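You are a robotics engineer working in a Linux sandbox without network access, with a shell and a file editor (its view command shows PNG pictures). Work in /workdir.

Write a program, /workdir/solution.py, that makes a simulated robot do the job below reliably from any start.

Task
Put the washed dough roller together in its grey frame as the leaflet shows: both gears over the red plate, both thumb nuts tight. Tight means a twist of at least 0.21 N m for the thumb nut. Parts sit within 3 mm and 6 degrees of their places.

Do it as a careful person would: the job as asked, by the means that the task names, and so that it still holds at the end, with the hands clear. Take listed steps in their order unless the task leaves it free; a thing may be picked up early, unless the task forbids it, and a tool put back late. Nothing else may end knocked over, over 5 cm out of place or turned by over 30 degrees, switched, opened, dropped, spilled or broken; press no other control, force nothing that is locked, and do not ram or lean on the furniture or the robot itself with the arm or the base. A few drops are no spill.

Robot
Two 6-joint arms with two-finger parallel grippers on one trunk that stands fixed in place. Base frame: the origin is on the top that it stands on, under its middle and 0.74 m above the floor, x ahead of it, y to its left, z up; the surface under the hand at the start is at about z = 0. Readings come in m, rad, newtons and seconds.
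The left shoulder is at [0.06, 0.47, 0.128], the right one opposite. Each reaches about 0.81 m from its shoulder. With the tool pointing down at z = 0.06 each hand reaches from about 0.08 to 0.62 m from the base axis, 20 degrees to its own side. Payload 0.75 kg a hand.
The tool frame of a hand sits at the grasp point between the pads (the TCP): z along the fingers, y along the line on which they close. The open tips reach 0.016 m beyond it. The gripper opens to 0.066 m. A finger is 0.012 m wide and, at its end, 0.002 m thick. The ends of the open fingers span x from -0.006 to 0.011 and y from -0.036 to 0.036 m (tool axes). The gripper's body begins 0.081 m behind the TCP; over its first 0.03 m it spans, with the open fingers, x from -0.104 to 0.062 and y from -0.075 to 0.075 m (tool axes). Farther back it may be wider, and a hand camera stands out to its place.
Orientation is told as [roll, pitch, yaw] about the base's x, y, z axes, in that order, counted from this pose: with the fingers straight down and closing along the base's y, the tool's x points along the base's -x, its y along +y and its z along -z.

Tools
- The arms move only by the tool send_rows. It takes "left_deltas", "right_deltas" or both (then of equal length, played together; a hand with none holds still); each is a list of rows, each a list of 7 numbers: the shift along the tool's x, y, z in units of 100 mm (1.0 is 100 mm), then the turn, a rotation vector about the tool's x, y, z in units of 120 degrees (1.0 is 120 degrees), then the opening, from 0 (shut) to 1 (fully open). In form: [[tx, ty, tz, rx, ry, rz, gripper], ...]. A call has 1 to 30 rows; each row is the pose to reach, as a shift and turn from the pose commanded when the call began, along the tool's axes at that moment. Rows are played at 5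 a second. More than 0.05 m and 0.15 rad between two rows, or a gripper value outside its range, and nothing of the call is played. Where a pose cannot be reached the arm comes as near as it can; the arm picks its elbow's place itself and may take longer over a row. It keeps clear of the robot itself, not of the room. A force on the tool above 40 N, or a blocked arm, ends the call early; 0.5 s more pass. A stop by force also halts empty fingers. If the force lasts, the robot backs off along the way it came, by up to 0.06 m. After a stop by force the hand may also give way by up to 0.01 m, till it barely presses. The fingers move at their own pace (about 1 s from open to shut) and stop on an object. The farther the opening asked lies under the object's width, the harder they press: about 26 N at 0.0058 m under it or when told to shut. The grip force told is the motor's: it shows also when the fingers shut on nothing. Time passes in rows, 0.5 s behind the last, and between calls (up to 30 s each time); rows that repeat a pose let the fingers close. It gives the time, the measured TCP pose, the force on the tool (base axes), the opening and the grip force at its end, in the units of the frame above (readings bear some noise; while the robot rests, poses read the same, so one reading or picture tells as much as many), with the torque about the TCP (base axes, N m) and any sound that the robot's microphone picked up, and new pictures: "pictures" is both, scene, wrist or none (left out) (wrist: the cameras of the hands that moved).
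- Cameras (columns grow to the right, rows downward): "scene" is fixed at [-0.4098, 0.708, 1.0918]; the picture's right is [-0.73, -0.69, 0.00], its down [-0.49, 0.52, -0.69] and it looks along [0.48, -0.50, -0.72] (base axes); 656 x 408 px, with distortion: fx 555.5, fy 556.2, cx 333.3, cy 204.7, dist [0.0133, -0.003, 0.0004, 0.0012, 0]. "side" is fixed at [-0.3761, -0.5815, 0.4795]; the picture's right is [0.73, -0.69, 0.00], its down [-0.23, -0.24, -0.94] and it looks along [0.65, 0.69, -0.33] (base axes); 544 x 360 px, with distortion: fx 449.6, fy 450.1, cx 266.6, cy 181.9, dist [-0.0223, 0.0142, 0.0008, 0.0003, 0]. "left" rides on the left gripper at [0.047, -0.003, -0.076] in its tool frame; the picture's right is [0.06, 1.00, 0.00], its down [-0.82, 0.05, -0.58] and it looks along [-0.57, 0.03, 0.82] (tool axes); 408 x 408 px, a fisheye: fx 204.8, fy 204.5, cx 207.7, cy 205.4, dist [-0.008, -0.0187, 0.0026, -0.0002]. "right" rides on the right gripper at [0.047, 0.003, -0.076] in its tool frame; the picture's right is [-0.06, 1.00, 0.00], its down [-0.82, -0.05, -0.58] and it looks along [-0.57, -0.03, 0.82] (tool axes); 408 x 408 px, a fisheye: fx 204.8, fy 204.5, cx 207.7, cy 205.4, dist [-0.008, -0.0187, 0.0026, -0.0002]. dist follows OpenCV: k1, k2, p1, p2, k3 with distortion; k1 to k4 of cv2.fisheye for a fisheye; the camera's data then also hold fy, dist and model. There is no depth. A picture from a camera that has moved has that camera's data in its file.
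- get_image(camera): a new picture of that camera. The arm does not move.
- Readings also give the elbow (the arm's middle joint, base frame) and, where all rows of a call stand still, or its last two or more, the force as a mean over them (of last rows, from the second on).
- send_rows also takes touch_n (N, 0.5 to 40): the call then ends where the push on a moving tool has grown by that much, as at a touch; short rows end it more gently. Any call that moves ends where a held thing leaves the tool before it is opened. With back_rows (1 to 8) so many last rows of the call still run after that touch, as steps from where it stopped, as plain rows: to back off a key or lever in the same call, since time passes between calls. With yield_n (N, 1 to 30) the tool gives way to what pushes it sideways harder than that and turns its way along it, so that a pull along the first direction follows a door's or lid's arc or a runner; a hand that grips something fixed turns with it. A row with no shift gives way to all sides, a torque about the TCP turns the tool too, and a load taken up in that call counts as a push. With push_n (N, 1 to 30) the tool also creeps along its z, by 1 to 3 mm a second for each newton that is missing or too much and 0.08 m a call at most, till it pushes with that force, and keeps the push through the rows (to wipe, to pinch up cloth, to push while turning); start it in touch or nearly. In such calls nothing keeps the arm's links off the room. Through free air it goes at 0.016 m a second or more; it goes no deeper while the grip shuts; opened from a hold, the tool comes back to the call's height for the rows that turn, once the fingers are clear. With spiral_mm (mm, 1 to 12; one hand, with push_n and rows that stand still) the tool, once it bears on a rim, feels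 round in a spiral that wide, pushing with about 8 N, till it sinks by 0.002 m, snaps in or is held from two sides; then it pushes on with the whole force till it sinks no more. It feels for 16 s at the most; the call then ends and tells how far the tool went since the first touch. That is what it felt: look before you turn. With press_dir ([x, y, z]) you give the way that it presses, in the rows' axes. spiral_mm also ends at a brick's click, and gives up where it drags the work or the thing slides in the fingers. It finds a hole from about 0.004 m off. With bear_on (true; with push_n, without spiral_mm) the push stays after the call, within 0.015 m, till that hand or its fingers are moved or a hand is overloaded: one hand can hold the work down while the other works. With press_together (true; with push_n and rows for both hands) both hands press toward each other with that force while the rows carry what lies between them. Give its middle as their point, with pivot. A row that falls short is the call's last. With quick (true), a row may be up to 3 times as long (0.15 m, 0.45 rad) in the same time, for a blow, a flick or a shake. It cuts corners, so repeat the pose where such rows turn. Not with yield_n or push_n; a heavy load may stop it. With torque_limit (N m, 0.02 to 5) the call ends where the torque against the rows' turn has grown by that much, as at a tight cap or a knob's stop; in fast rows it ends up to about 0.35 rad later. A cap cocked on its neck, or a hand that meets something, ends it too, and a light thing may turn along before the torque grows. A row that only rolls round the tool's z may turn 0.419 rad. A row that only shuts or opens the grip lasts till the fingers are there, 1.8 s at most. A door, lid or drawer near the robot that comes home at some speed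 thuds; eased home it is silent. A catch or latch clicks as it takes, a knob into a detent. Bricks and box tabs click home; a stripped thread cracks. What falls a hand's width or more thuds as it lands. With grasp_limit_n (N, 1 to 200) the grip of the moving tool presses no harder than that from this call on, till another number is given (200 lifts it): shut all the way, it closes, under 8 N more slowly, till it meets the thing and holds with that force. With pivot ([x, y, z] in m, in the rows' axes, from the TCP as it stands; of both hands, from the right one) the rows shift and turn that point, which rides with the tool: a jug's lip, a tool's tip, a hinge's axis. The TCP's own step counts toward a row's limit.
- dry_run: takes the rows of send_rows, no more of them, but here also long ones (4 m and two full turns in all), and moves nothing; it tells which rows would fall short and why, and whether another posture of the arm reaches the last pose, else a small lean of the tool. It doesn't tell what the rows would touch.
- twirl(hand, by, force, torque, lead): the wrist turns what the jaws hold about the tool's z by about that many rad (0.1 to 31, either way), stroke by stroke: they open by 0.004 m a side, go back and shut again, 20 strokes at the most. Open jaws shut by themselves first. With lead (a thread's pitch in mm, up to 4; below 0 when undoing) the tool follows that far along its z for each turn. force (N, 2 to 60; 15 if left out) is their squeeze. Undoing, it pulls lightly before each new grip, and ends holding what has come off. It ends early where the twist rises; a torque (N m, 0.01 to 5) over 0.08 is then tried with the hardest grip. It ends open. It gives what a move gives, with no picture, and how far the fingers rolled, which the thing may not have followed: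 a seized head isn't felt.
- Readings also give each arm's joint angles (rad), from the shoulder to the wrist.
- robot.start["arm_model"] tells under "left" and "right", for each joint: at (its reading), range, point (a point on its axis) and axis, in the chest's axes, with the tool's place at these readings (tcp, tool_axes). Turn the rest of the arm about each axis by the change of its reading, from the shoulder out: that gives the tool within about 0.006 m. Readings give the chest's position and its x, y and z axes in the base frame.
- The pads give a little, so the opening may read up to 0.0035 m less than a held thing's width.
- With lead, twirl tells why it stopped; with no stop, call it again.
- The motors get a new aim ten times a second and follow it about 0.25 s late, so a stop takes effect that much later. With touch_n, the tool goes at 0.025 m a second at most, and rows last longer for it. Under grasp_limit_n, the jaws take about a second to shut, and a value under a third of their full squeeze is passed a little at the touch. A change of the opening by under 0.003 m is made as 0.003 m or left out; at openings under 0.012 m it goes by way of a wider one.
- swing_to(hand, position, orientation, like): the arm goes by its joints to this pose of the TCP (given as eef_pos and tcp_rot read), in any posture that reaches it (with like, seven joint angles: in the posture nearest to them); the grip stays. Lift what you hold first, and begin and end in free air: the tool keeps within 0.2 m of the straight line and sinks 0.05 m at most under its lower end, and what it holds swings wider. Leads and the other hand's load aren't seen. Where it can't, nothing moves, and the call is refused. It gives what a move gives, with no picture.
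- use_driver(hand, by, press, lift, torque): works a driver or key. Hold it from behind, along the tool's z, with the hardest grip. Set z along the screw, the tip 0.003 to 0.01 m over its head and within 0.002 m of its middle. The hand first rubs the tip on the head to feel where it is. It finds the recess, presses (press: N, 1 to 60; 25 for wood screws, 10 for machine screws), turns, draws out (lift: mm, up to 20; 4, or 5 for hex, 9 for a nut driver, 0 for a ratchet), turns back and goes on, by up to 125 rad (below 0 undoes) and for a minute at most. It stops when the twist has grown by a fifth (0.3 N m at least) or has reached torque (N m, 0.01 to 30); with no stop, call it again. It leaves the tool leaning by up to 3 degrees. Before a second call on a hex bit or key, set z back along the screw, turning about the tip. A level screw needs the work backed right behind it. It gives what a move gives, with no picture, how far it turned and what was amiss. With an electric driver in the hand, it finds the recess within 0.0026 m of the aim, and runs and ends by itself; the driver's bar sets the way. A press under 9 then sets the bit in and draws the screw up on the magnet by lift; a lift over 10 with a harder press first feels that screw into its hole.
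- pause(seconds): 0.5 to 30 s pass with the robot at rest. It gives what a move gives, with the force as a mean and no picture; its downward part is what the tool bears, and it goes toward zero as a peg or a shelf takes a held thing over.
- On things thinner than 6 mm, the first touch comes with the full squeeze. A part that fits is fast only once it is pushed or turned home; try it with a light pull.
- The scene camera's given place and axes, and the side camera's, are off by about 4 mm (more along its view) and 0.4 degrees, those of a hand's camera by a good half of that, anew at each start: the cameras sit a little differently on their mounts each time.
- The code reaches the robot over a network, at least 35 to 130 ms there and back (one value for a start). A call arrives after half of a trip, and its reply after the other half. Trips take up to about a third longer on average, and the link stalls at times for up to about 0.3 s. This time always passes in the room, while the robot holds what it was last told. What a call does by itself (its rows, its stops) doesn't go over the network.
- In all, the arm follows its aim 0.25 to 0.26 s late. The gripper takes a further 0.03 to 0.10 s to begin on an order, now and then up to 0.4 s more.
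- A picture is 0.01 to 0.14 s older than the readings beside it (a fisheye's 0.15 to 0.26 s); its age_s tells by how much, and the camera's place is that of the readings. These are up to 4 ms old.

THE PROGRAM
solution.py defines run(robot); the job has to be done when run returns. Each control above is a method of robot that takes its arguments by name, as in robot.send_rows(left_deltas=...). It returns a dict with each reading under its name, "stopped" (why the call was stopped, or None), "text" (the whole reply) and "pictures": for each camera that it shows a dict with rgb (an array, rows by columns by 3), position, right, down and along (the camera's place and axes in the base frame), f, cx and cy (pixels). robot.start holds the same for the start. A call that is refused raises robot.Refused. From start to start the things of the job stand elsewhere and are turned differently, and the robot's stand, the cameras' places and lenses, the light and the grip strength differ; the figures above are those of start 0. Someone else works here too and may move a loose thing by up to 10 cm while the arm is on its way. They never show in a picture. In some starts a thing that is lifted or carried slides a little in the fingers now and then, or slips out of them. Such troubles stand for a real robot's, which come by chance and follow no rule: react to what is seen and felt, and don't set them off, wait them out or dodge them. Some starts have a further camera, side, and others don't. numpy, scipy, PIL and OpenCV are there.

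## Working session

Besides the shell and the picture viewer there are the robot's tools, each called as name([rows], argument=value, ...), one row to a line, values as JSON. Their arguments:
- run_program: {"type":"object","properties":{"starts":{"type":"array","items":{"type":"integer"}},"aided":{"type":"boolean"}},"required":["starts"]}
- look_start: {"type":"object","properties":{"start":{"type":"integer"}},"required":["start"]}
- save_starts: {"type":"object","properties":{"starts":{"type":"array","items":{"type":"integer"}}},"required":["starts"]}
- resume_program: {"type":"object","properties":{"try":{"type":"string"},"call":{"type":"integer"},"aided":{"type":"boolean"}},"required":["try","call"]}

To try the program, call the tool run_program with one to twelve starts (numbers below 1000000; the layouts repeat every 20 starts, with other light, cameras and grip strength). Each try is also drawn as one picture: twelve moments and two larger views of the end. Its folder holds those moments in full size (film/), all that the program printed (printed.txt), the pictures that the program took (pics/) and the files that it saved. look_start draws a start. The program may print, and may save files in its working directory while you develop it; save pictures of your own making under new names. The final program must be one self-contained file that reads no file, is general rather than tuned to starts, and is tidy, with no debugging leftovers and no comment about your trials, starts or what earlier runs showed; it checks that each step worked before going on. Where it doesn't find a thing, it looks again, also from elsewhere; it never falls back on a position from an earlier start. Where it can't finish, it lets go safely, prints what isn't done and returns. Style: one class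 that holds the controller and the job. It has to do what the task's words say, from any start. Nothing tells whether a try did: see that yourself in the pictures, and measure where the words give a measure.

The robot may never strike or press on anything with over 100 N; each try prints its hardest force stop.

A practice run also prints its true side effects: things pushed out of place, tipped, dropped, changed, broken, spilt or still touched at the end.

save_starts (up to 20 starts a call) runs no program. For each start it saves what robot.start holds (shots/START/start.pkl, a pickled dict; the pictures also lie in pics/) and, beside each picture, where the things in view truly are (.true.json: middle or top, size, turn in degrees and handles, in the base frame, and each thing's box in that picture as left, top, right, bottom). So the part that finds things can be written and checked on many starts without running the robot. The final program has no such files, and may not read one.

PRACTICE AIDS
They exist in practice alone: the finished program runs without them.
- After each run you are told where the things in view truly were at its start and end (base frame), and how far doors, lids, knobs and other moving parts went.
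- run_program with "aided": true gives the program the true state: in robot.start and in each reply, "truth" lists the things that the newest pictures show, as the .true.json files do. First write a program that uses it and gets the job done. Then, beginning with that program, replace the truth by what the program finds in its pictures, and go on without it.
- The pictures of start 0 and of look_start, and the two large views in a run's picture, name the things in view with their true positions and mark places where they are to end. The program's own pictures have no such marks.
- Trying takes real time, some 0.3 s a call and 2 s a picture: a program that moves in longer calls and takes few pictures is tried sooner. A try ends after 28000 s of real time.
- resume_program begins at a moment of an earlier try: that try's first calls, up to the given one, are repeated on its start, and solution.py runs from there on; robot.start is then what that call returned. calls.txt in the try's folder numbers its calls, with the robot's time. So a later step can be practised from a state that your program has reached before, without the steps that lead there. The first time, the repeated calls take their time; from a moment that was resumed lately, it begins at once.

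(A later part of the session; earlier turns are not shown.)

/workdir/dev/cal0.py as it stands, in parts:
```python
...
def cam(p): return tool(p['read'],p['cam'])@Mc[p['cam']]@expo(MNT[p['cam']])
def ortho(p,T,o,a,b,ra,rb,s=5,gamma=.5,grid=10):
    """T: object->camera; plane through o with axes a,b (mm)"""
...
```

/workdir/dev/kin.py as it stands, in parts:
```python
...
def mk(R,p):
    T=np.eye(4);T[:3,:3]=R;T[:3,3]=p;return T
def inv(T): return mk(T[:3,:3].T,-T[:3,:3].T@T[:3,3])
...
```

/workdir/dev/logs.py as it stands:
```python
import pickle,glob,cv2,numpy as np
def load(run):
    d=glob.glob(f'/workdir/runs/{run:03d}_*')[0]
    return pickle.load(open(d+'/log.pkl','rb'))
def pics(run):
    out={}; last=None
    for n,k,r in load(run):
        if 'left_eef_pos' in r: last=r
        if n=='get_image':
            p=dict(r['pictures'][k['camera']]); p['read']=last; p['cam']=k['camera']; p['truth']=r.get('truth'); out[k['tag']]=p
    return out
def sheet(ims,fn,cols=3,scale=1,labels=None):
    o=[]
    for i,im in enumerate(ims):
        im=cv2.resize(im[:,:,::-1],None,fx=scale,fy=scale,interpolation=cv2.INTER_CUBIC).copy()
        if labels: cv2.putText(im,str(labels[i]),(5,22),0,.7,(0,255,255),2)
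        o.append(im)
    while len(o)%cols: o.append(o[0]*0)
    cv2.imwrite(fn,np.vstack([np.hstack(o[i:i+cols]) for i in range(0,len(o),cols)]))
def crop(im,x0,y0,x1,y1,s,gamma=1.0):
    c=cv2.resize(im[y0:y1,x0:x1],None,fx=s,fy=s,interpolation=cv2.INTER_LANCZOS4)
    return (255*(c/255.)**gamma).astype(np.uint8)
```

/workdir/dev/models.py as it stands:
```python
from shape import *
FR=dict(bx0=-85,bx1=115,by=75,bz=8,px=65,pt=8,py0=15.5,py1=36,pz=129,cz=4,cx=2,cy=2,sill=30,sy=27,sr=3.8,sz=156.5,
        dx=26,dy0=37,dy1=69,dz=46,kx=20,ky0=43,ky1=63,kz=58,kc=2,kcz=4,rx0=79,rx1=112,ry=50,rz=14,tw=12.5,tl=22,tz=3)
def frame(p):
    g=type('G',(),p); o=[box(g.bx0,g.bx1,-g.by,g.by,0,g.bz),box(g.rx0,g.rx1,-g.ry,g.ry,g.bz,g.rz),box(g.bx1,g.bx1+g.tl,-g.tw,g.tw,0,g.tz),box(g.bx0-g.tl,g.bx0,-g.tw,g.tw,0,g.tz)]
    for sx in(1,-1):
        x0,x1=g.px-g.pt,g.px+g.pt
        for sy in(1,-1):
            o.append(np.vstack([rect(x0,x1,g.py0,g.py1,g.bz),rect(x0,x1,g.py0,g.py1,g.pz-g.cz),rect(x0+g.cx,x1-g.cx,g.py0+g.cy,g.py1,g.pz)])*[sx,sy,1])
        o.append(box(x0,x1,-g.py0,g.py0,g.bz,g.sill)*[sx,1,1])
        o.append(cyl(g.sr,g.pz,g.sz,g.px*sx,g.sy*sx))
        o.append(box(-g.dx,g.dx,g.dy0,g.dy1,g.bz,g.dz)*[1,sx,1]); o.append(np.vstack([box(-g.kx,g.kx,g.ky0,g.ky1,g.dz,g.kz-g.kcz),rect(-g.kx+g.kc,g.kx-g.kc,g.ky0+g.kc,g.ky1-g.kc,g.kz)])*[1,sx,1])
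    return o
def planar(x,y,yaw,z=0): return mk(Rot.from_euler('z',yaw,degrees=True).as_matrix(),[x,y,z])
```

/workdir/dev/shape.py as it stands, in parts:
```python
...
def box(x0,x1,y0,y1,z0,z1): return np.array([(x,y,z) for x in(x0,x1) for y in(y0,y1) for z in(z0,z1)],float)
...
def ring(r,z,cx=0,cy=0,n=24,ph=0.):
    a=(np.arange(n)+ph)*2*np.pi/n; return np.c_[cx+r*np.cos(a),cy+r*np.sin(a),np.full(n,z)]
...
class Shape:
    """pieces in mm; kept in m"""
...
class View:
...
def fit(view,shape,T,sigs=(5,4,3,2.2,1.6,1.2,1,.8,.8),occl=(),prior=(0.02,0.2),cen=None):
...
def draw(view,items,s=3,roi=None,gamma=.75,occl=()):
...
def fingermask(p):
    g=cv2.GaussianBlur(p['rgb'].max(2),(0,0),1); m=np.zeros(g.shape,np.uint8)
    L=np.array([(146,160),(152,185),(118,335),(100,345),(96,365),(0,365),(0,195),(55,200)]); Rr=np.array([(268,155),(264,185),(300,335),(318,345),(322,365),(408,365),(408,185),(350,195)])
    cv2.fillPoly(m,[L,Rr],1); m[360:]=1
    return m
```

View /workdir/v/a.png

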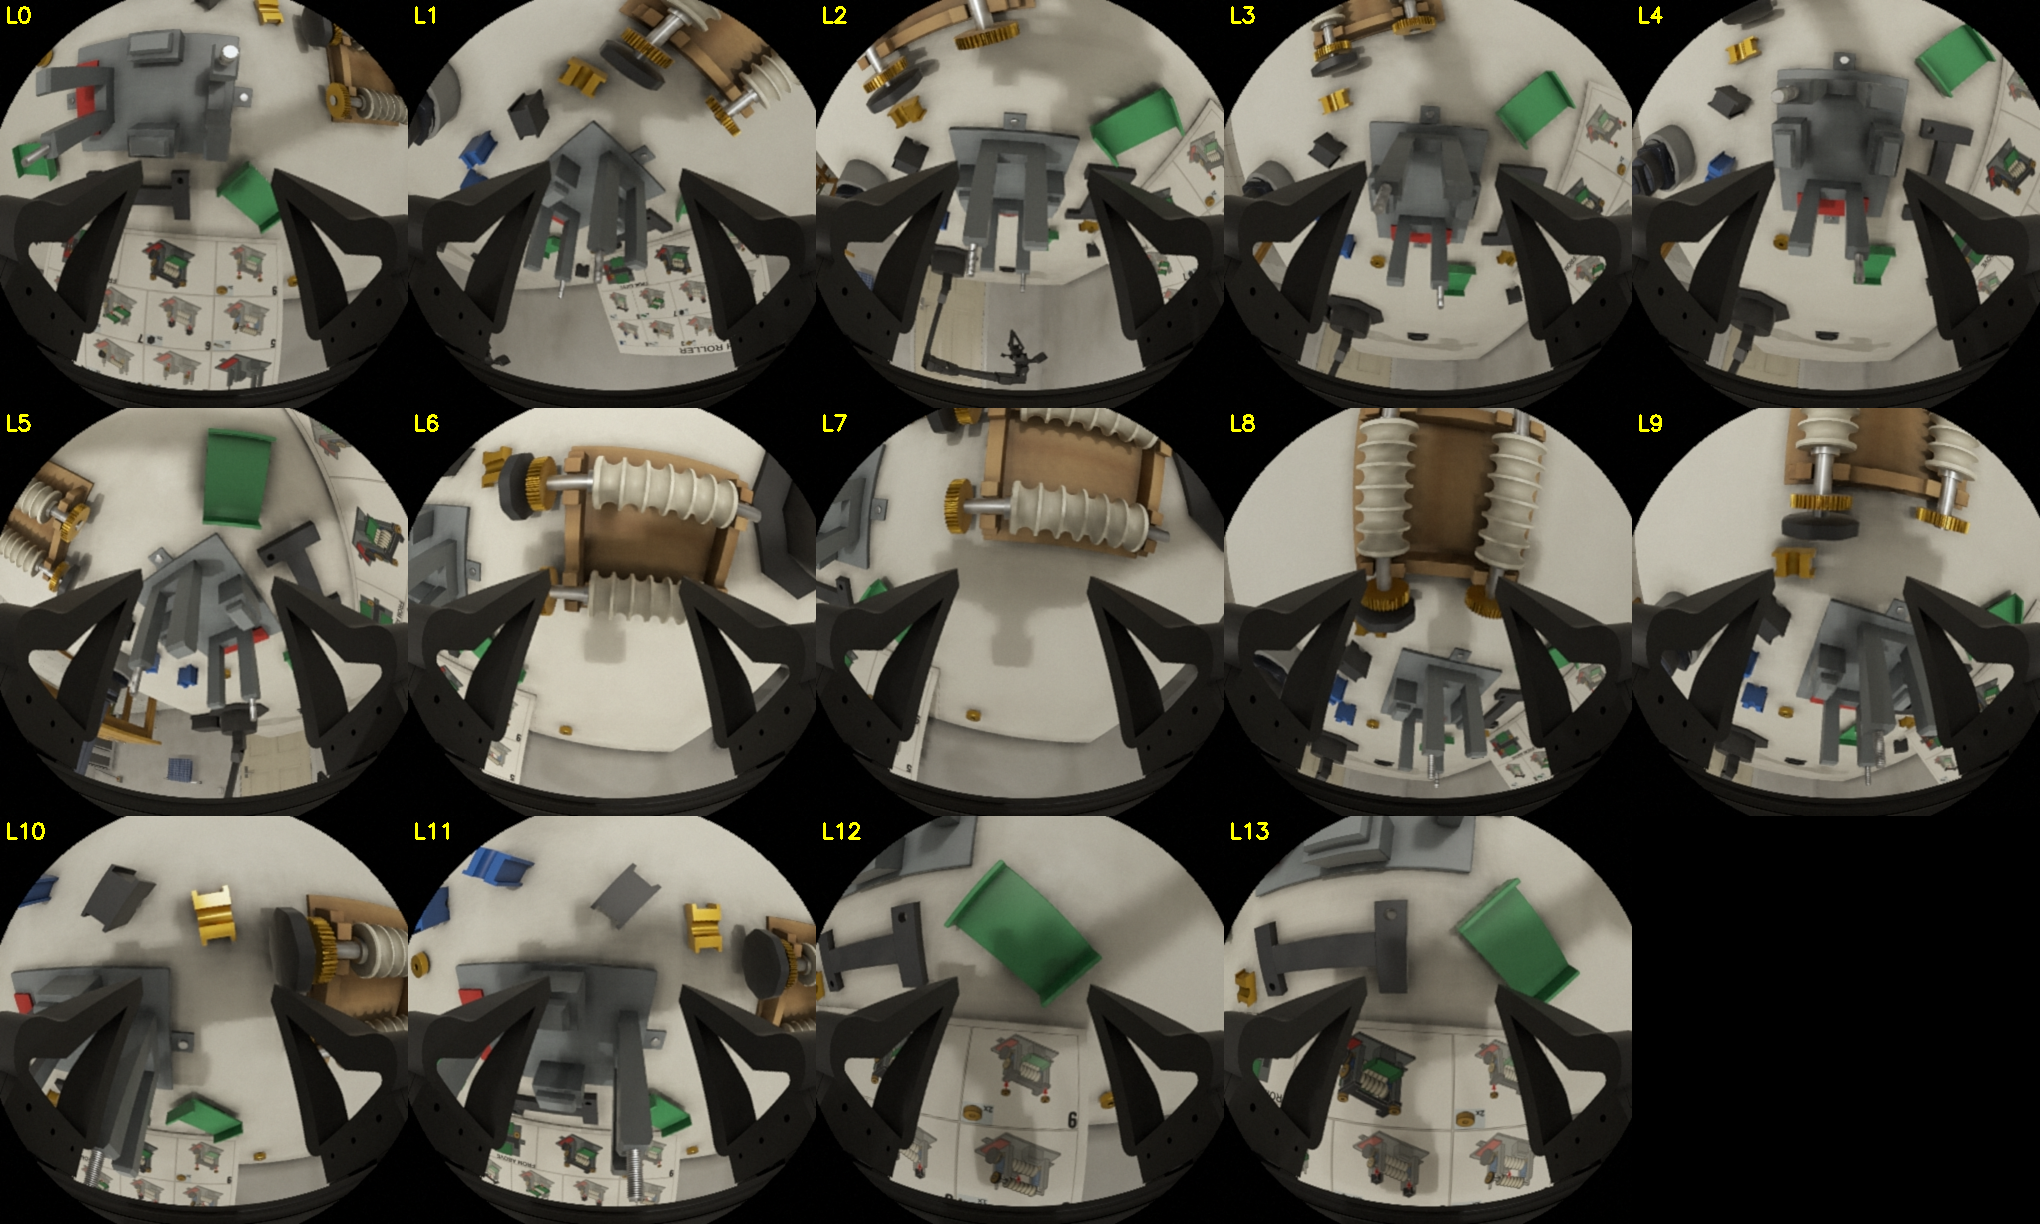

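View /workdir/v/b.png

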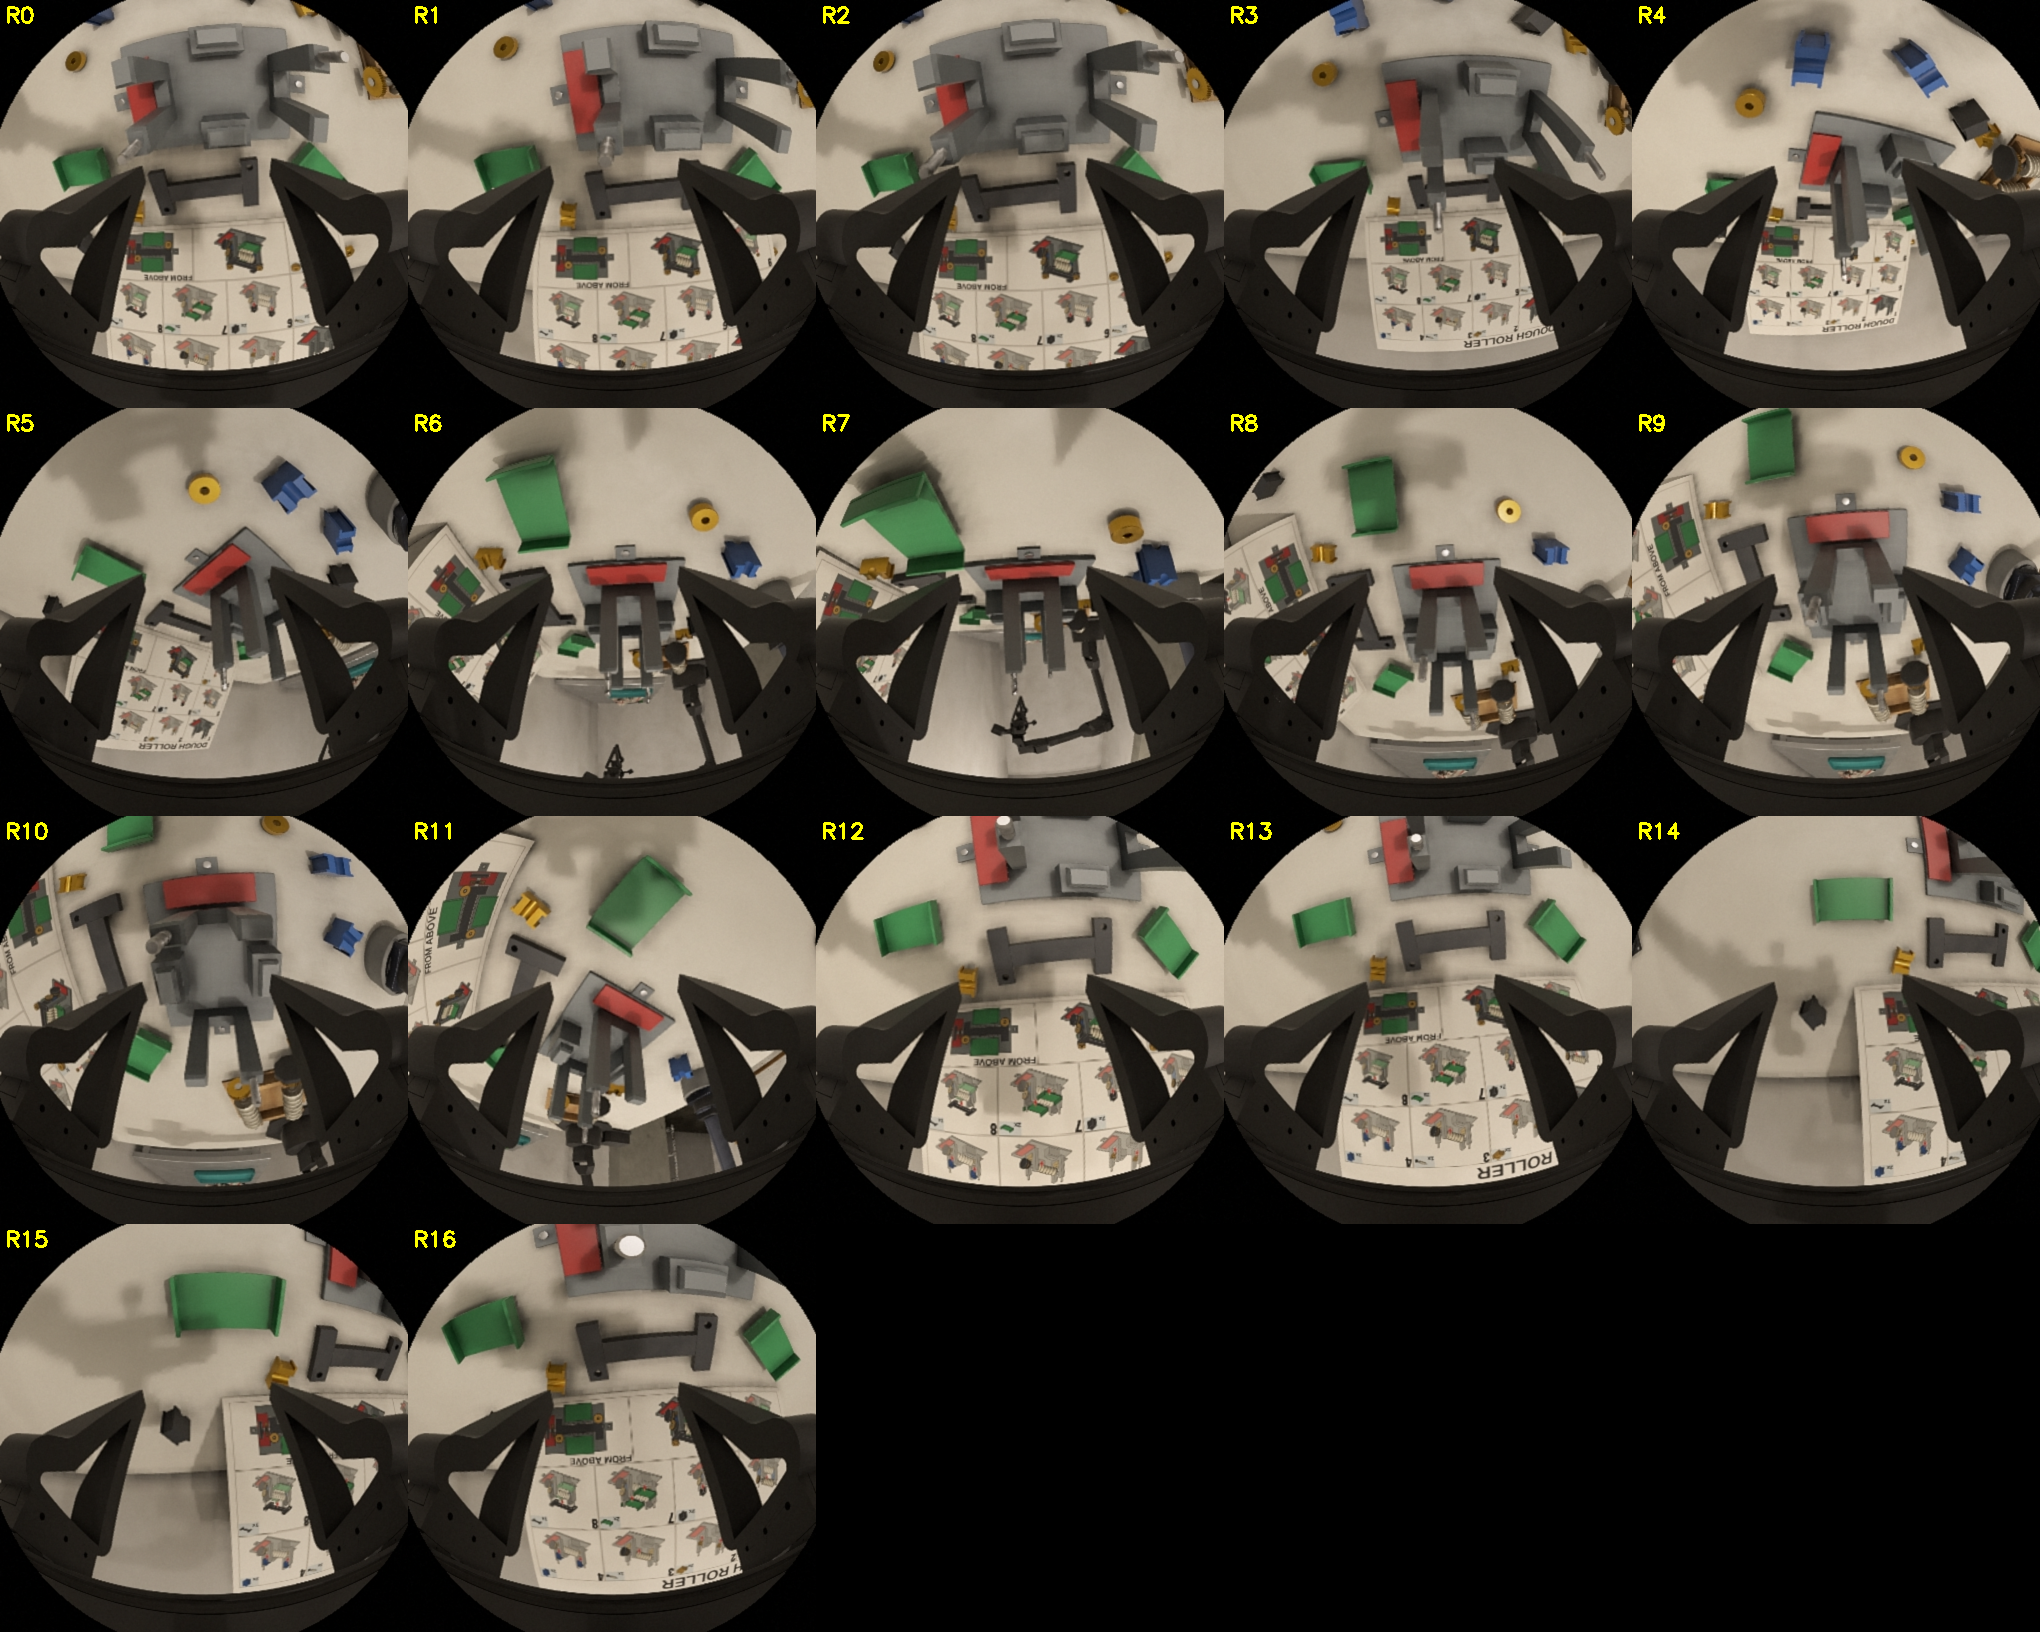

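```bash
cd /workdir/dev; python -c "
from logs import *
P=pics(3)
sheet([crop(P['L6']['rgb'],70,10,370,150,5,.8),crop(P['L7']['rgb'],70,20,370,160,5,.8)],'../v/a.png',1)
sheet([crop(P['L10']['rgb'],60,40,408,200,5,.7),crop(P['L9']['rgb'],40,0,388,160,5,.7)],'../v/b.png',1)
"
```

```text
(no output)
```

View /workdir/v/a.png

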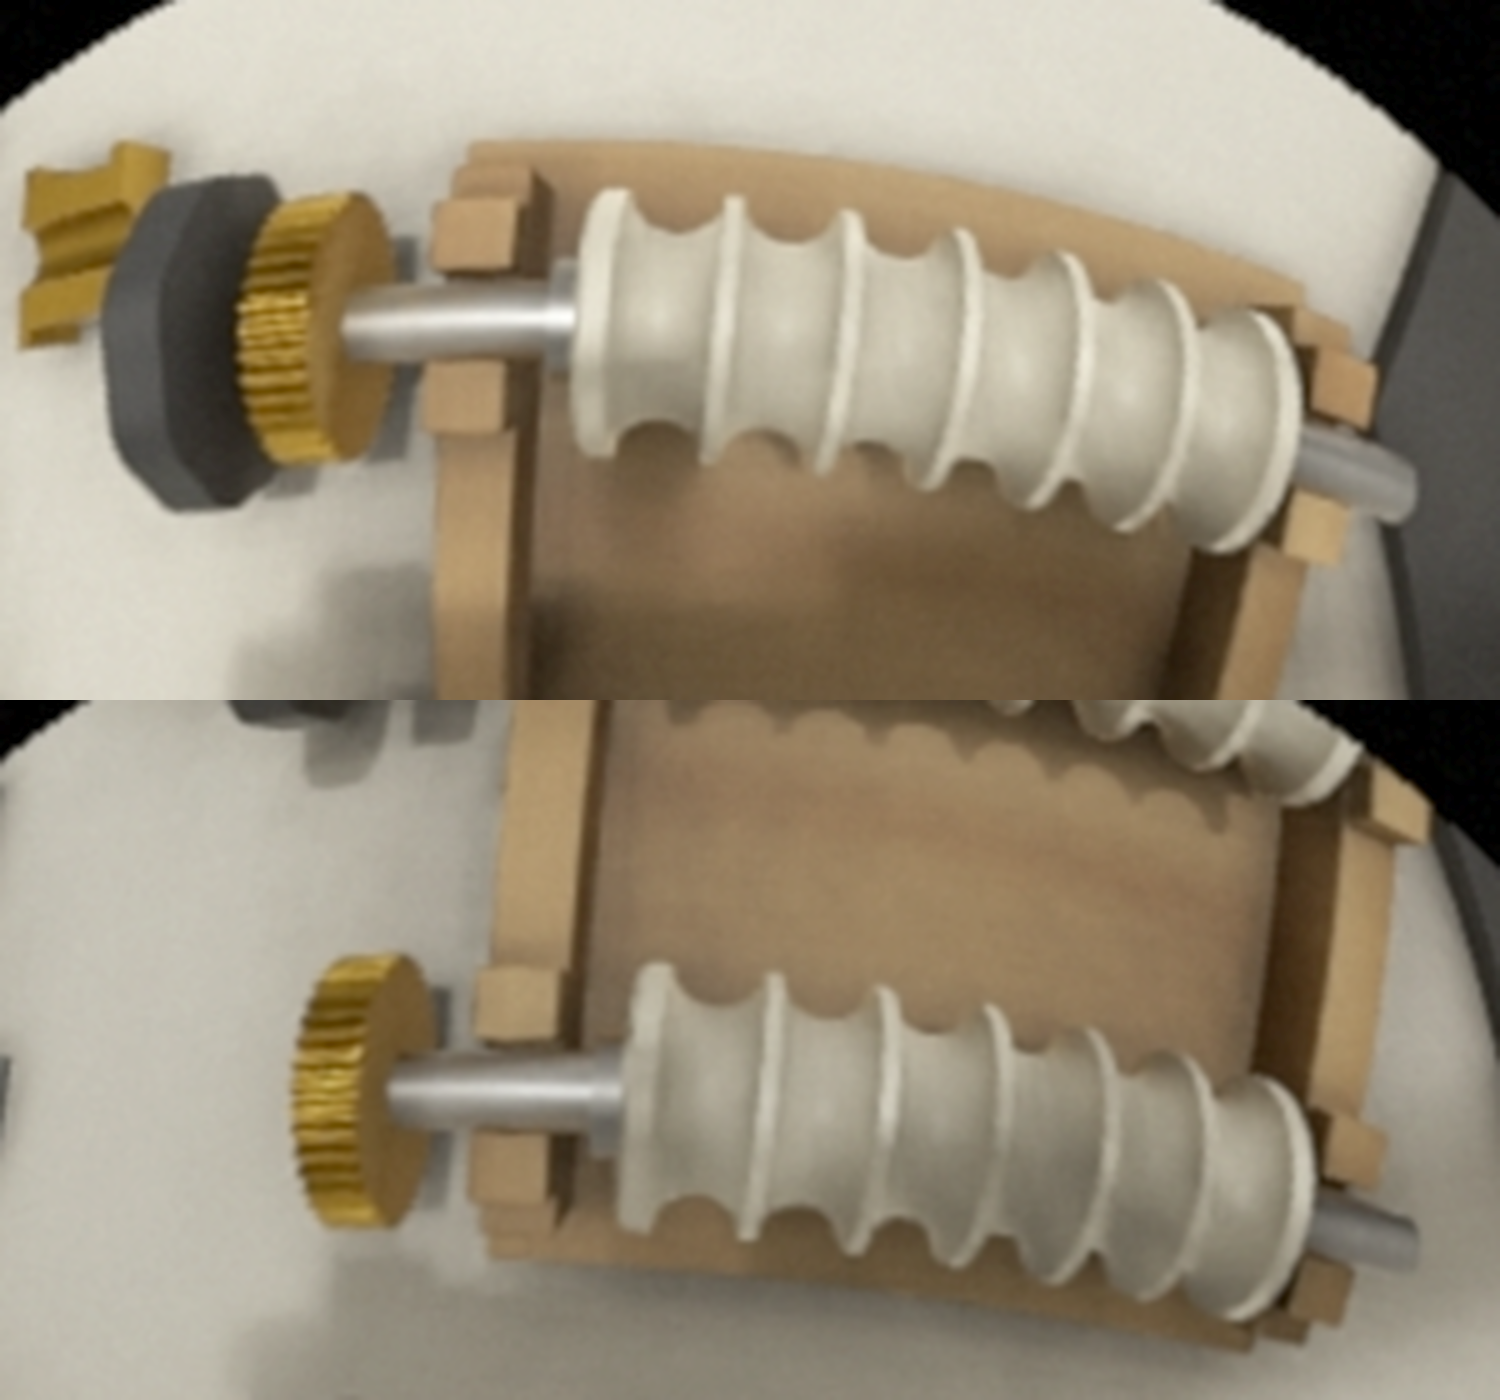

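View /workdir/v/b.png

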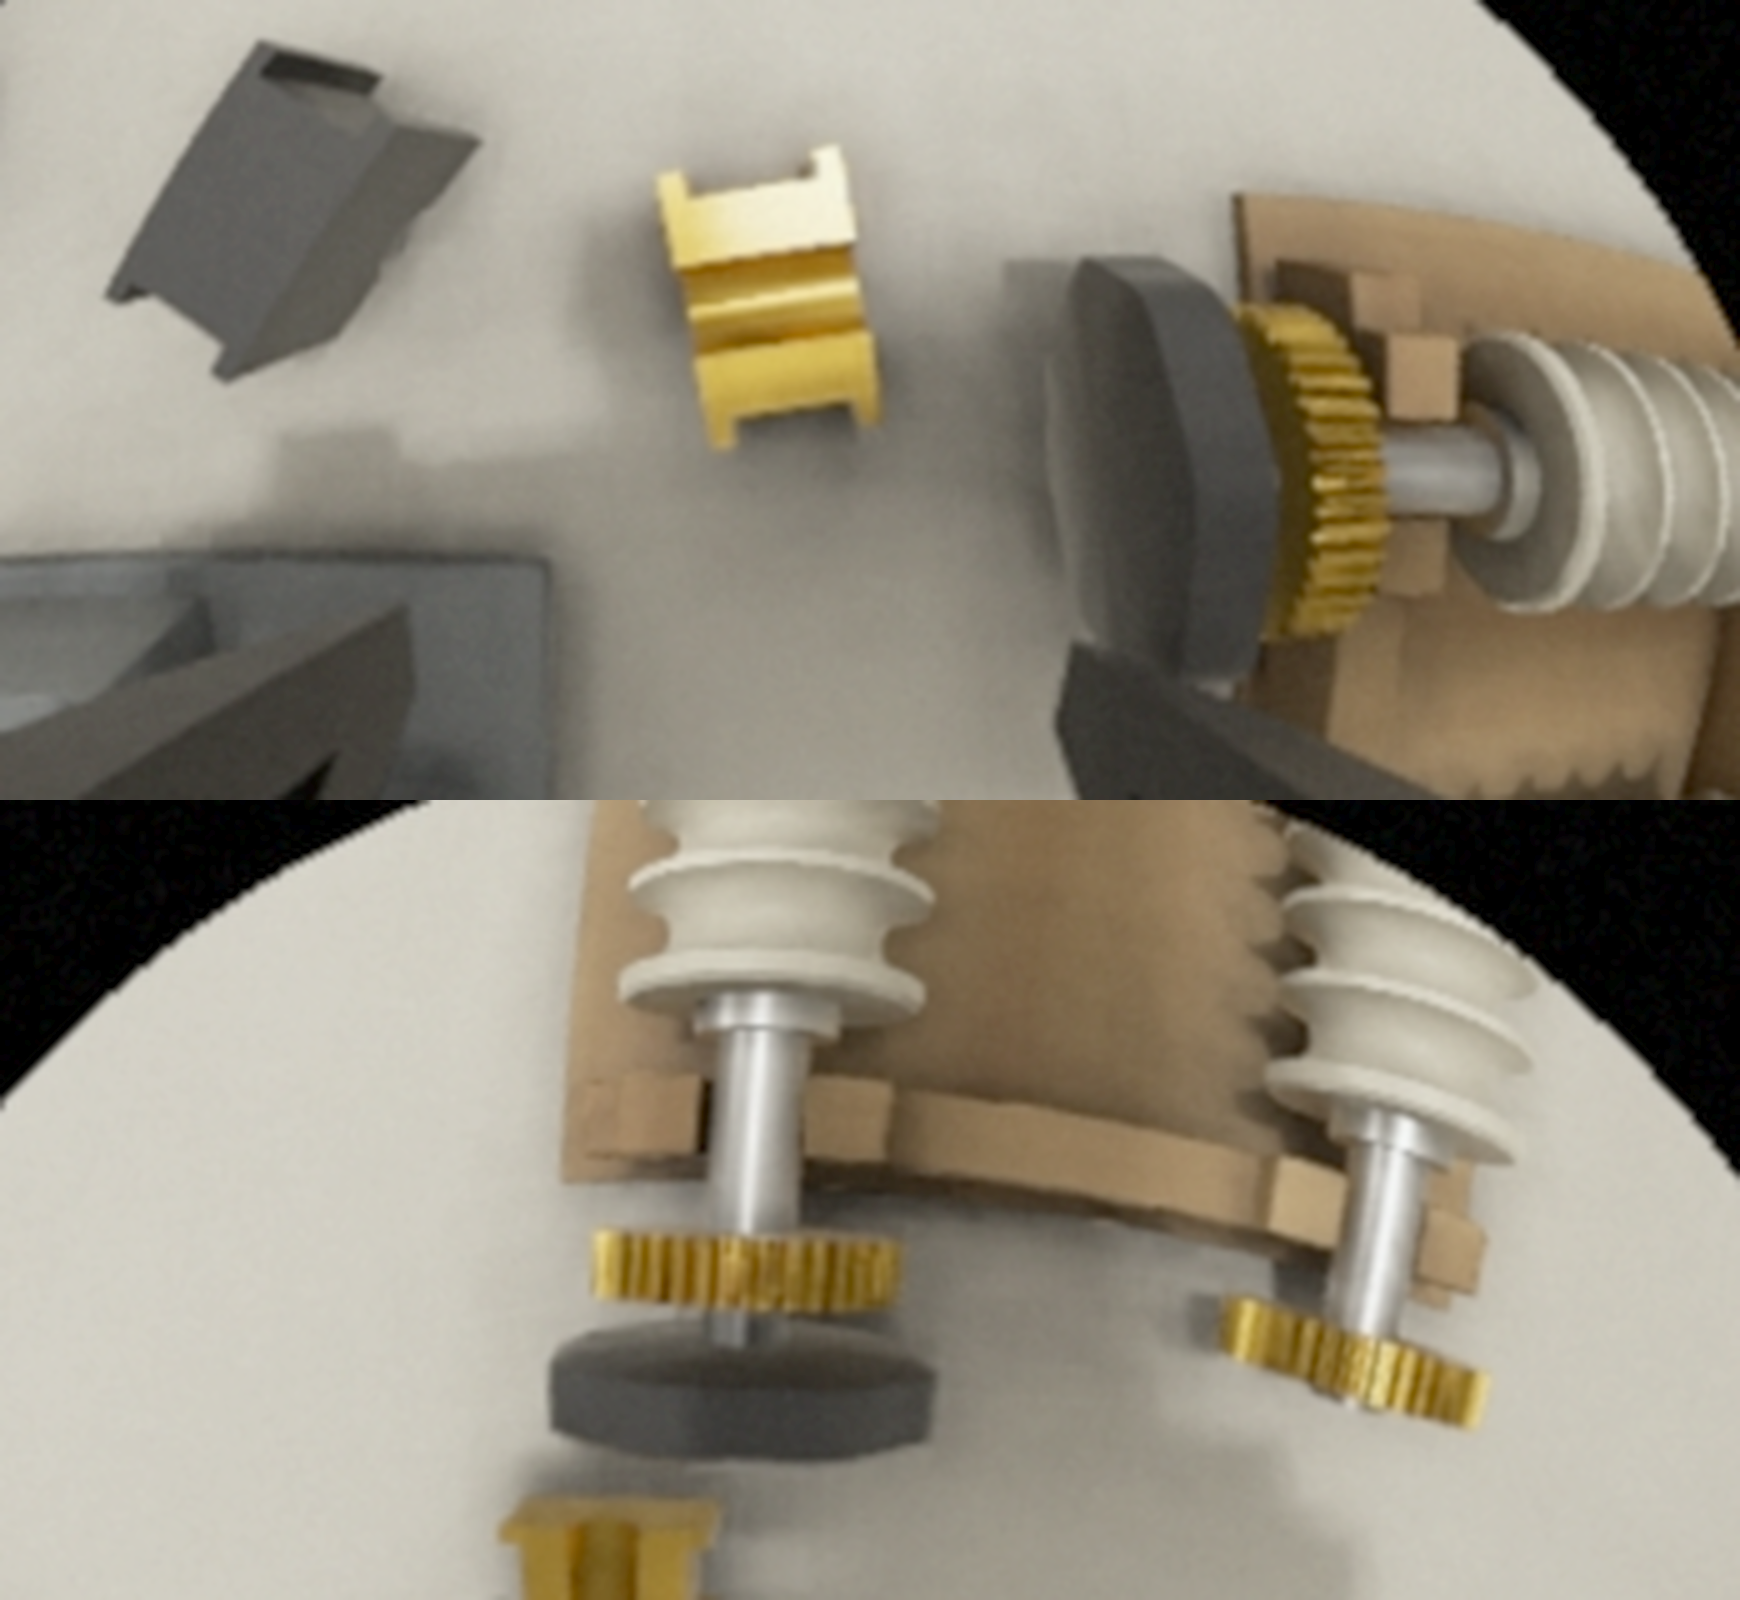

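```bash
cd /workdir/dev; cat > t8.py <<'E'
from cal0 import *
P=pics(3); P4=pics(4)
ims=[]
for t,c in(('L6',(.142,.269)),('L7',(.227,.299)),('L9',(.142,.269))):
    p=P[t]; T=inv(cam(p))@planar(c[0],c[1],-76,.036)
    ims.append(ortho(p,T,(0,0,0),(1,0,0),(0,1,0),(-110,110),(-35,35),s=7,gamma=.8))
sheet(ims,'../v/a.png',1)
E
python t8.py
```

```text
(no output)
```

View /workdir/v/a.png

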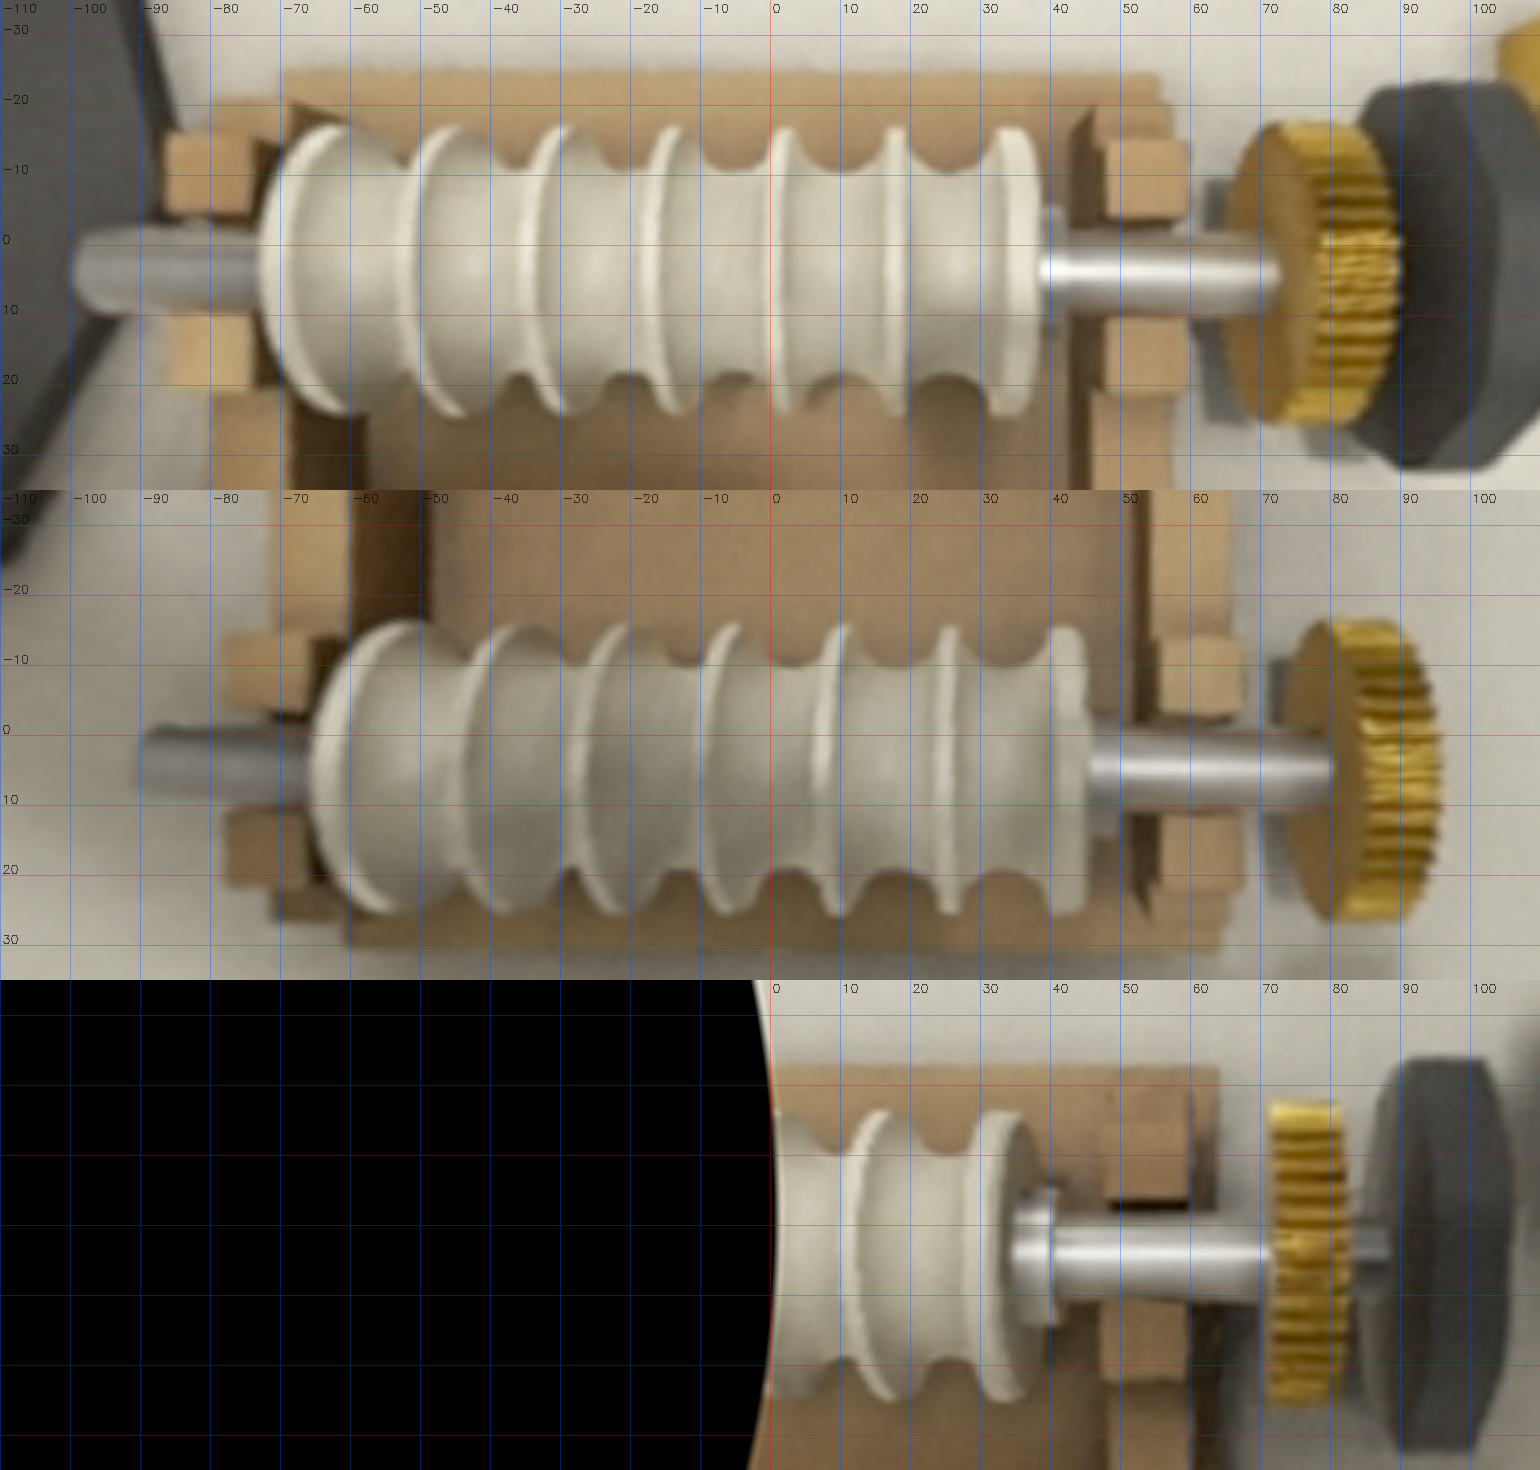

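```bash
cd /workdir/dev; cat >> models.py <<'E'
def xcyl(r,x0,x1,n=24,r1=None,ph=0.):
    return np.vstack([ring(r,x0,n=n,ph=ph),ring(r if r1 is None else r1,x1,n=n,ph=ph)])[:,[2,0,1]]
RO=dict(R=20,L=50,pitch=16,rt=1,et=3.2,rg=14.2,rc=9,Lc=53.5,rs=6,s0=-80,s1=96,g0=85,g1=95,gr=21,h0=101,h1=113,hr=26.5)
def roller(p,wheel=True):
    g=type('G',(),p); o=[xcyl(g.rs,g.s0,g.h0 if wheel else g.s1,16),xcyl(g.rc,-g.Lc,g.Lc,16),xcyl(g.gr,g.g0,g.g1)]
    for i in range(-2,3): o.append(xcyl(g.R,i*g.pitch-g.rt,i*g.pitch+g.rt))
    o+=[xcyl(g.R,g.L-g.et,g.L),xcyl(g.R,-g.L,-g.L+g.et),xcyl(g.rg,-g.L,g.L)]
    if wheel: o.append(xcyl(g.hr,g.h0,g.h1))
    return o
BL=dict(t=11.5,w=19,b=15,gap=8.5,r=6.3)
def block(p,H,top,bot):
    g=type('G',(),p); H=p.get('H',H); o=[]; a=np.linspace(0,np.pi/2,5)
    ys=g.r*np.cos(a)[::-1]; ds=g.r*np.sin(a)[::-1]
    for s in(1,-1):
        o.append(box(-g.t,g.t,g.r,g.b,0,H)*[1,s,1])
        for sx in(1,-1): o.append(box(g.gap,g.t,g.b,g.w,0,H)*[sx,s,1])
        for i in range(4):
            o.append(np.array([(x,ys[j]*s,z) for x in(-g.t,g.t) for j in(i,i+1) for z in(ds[j]*bot,H-ds[j]*top)]))
    return o
E
cat > t9.py <<'E'
from cal0 import *; from ba import *
P=pics(3); P4=pics(4); ims=[]
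def V(p): return View(p,fingermask(p))
obs=[]
for t in('L6','L8','L9','L10'):
    p=P[t]; v=V(p); T=inv(cam(p))@planar(.142,.269,-76,.036)@mk(np.eye(3),[-.0145,.004,0])
    S=Shape(roller(RO)); T,q=fit(v,S,T,prior=(.005,.02)); print(t,q); obs.append([v,T,()])
par=ba(roller,RO,['R','L','rt','et','rc','Lc','rs','s0','g0','g1','gr','h0','h1','hr'],obs)
S=Shape(roller(par)); ims=[draw(o[0],[(S,o[1],(255,0,0))],4,r) for o,r in zip(obs,[(60,0,380,150),(60,0,380,250),(60,0,380,150),(88,40,408,200)])]
cv2.imwrite('../v/a.png',np.vstack(ims)[:,:,::-1])
obs=[]
for t in('L7','L8','L9'):
    p=P[t]; v=V(p); T=inv(cam(p))@planar(.227,.299,-76,.036)@mk(np.eye(3),[-.0065,.004,0])
    S=Shape(roller(RO,0)); T,q=fit(v,S,T,prior=(.005,.02)); print(t,q); obs.append([v,T,()])
par=ba(lambda p:roller(p,0),RO,['R','L','rt','et','rc','Lc','rs','s0','g0','g1','gr'],obs)
E
python t9.py
```

```text
L6 0.6642879533242305
L8 0.6070685772089554
L9 0.6497331988236567
L10 0.6349082307192797
0.668 R=21.09(0.04) L=50.80(0.05) rt=1.21(0.02) et=4.14(0.05) rc=10.02(0.11) Lc=52.82(0.10) rs=6.66(0.03) s0=-86.14(0.27) g0=86.75(0.10) g1=96.61(0.11) gr=22.21(0.05) h0=105.68(0.12) h1=115.30(0.14) hr=29.04(0.06)
L7 0.660389015111354
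L8 0.698158856216389
L9 0.6703385565659683
0.665 R=21.09(0.05) L=50.65(0.06) rt=1.21(0.02) et=3.98(0.06) rc=8.66(0.61) Lc=50.72(0.20) rs=6.21(0.04) s0=-86.57(0.31) g0=86.77(0.12) g1=96.30(0.14) gr=21.82(0.08)
```

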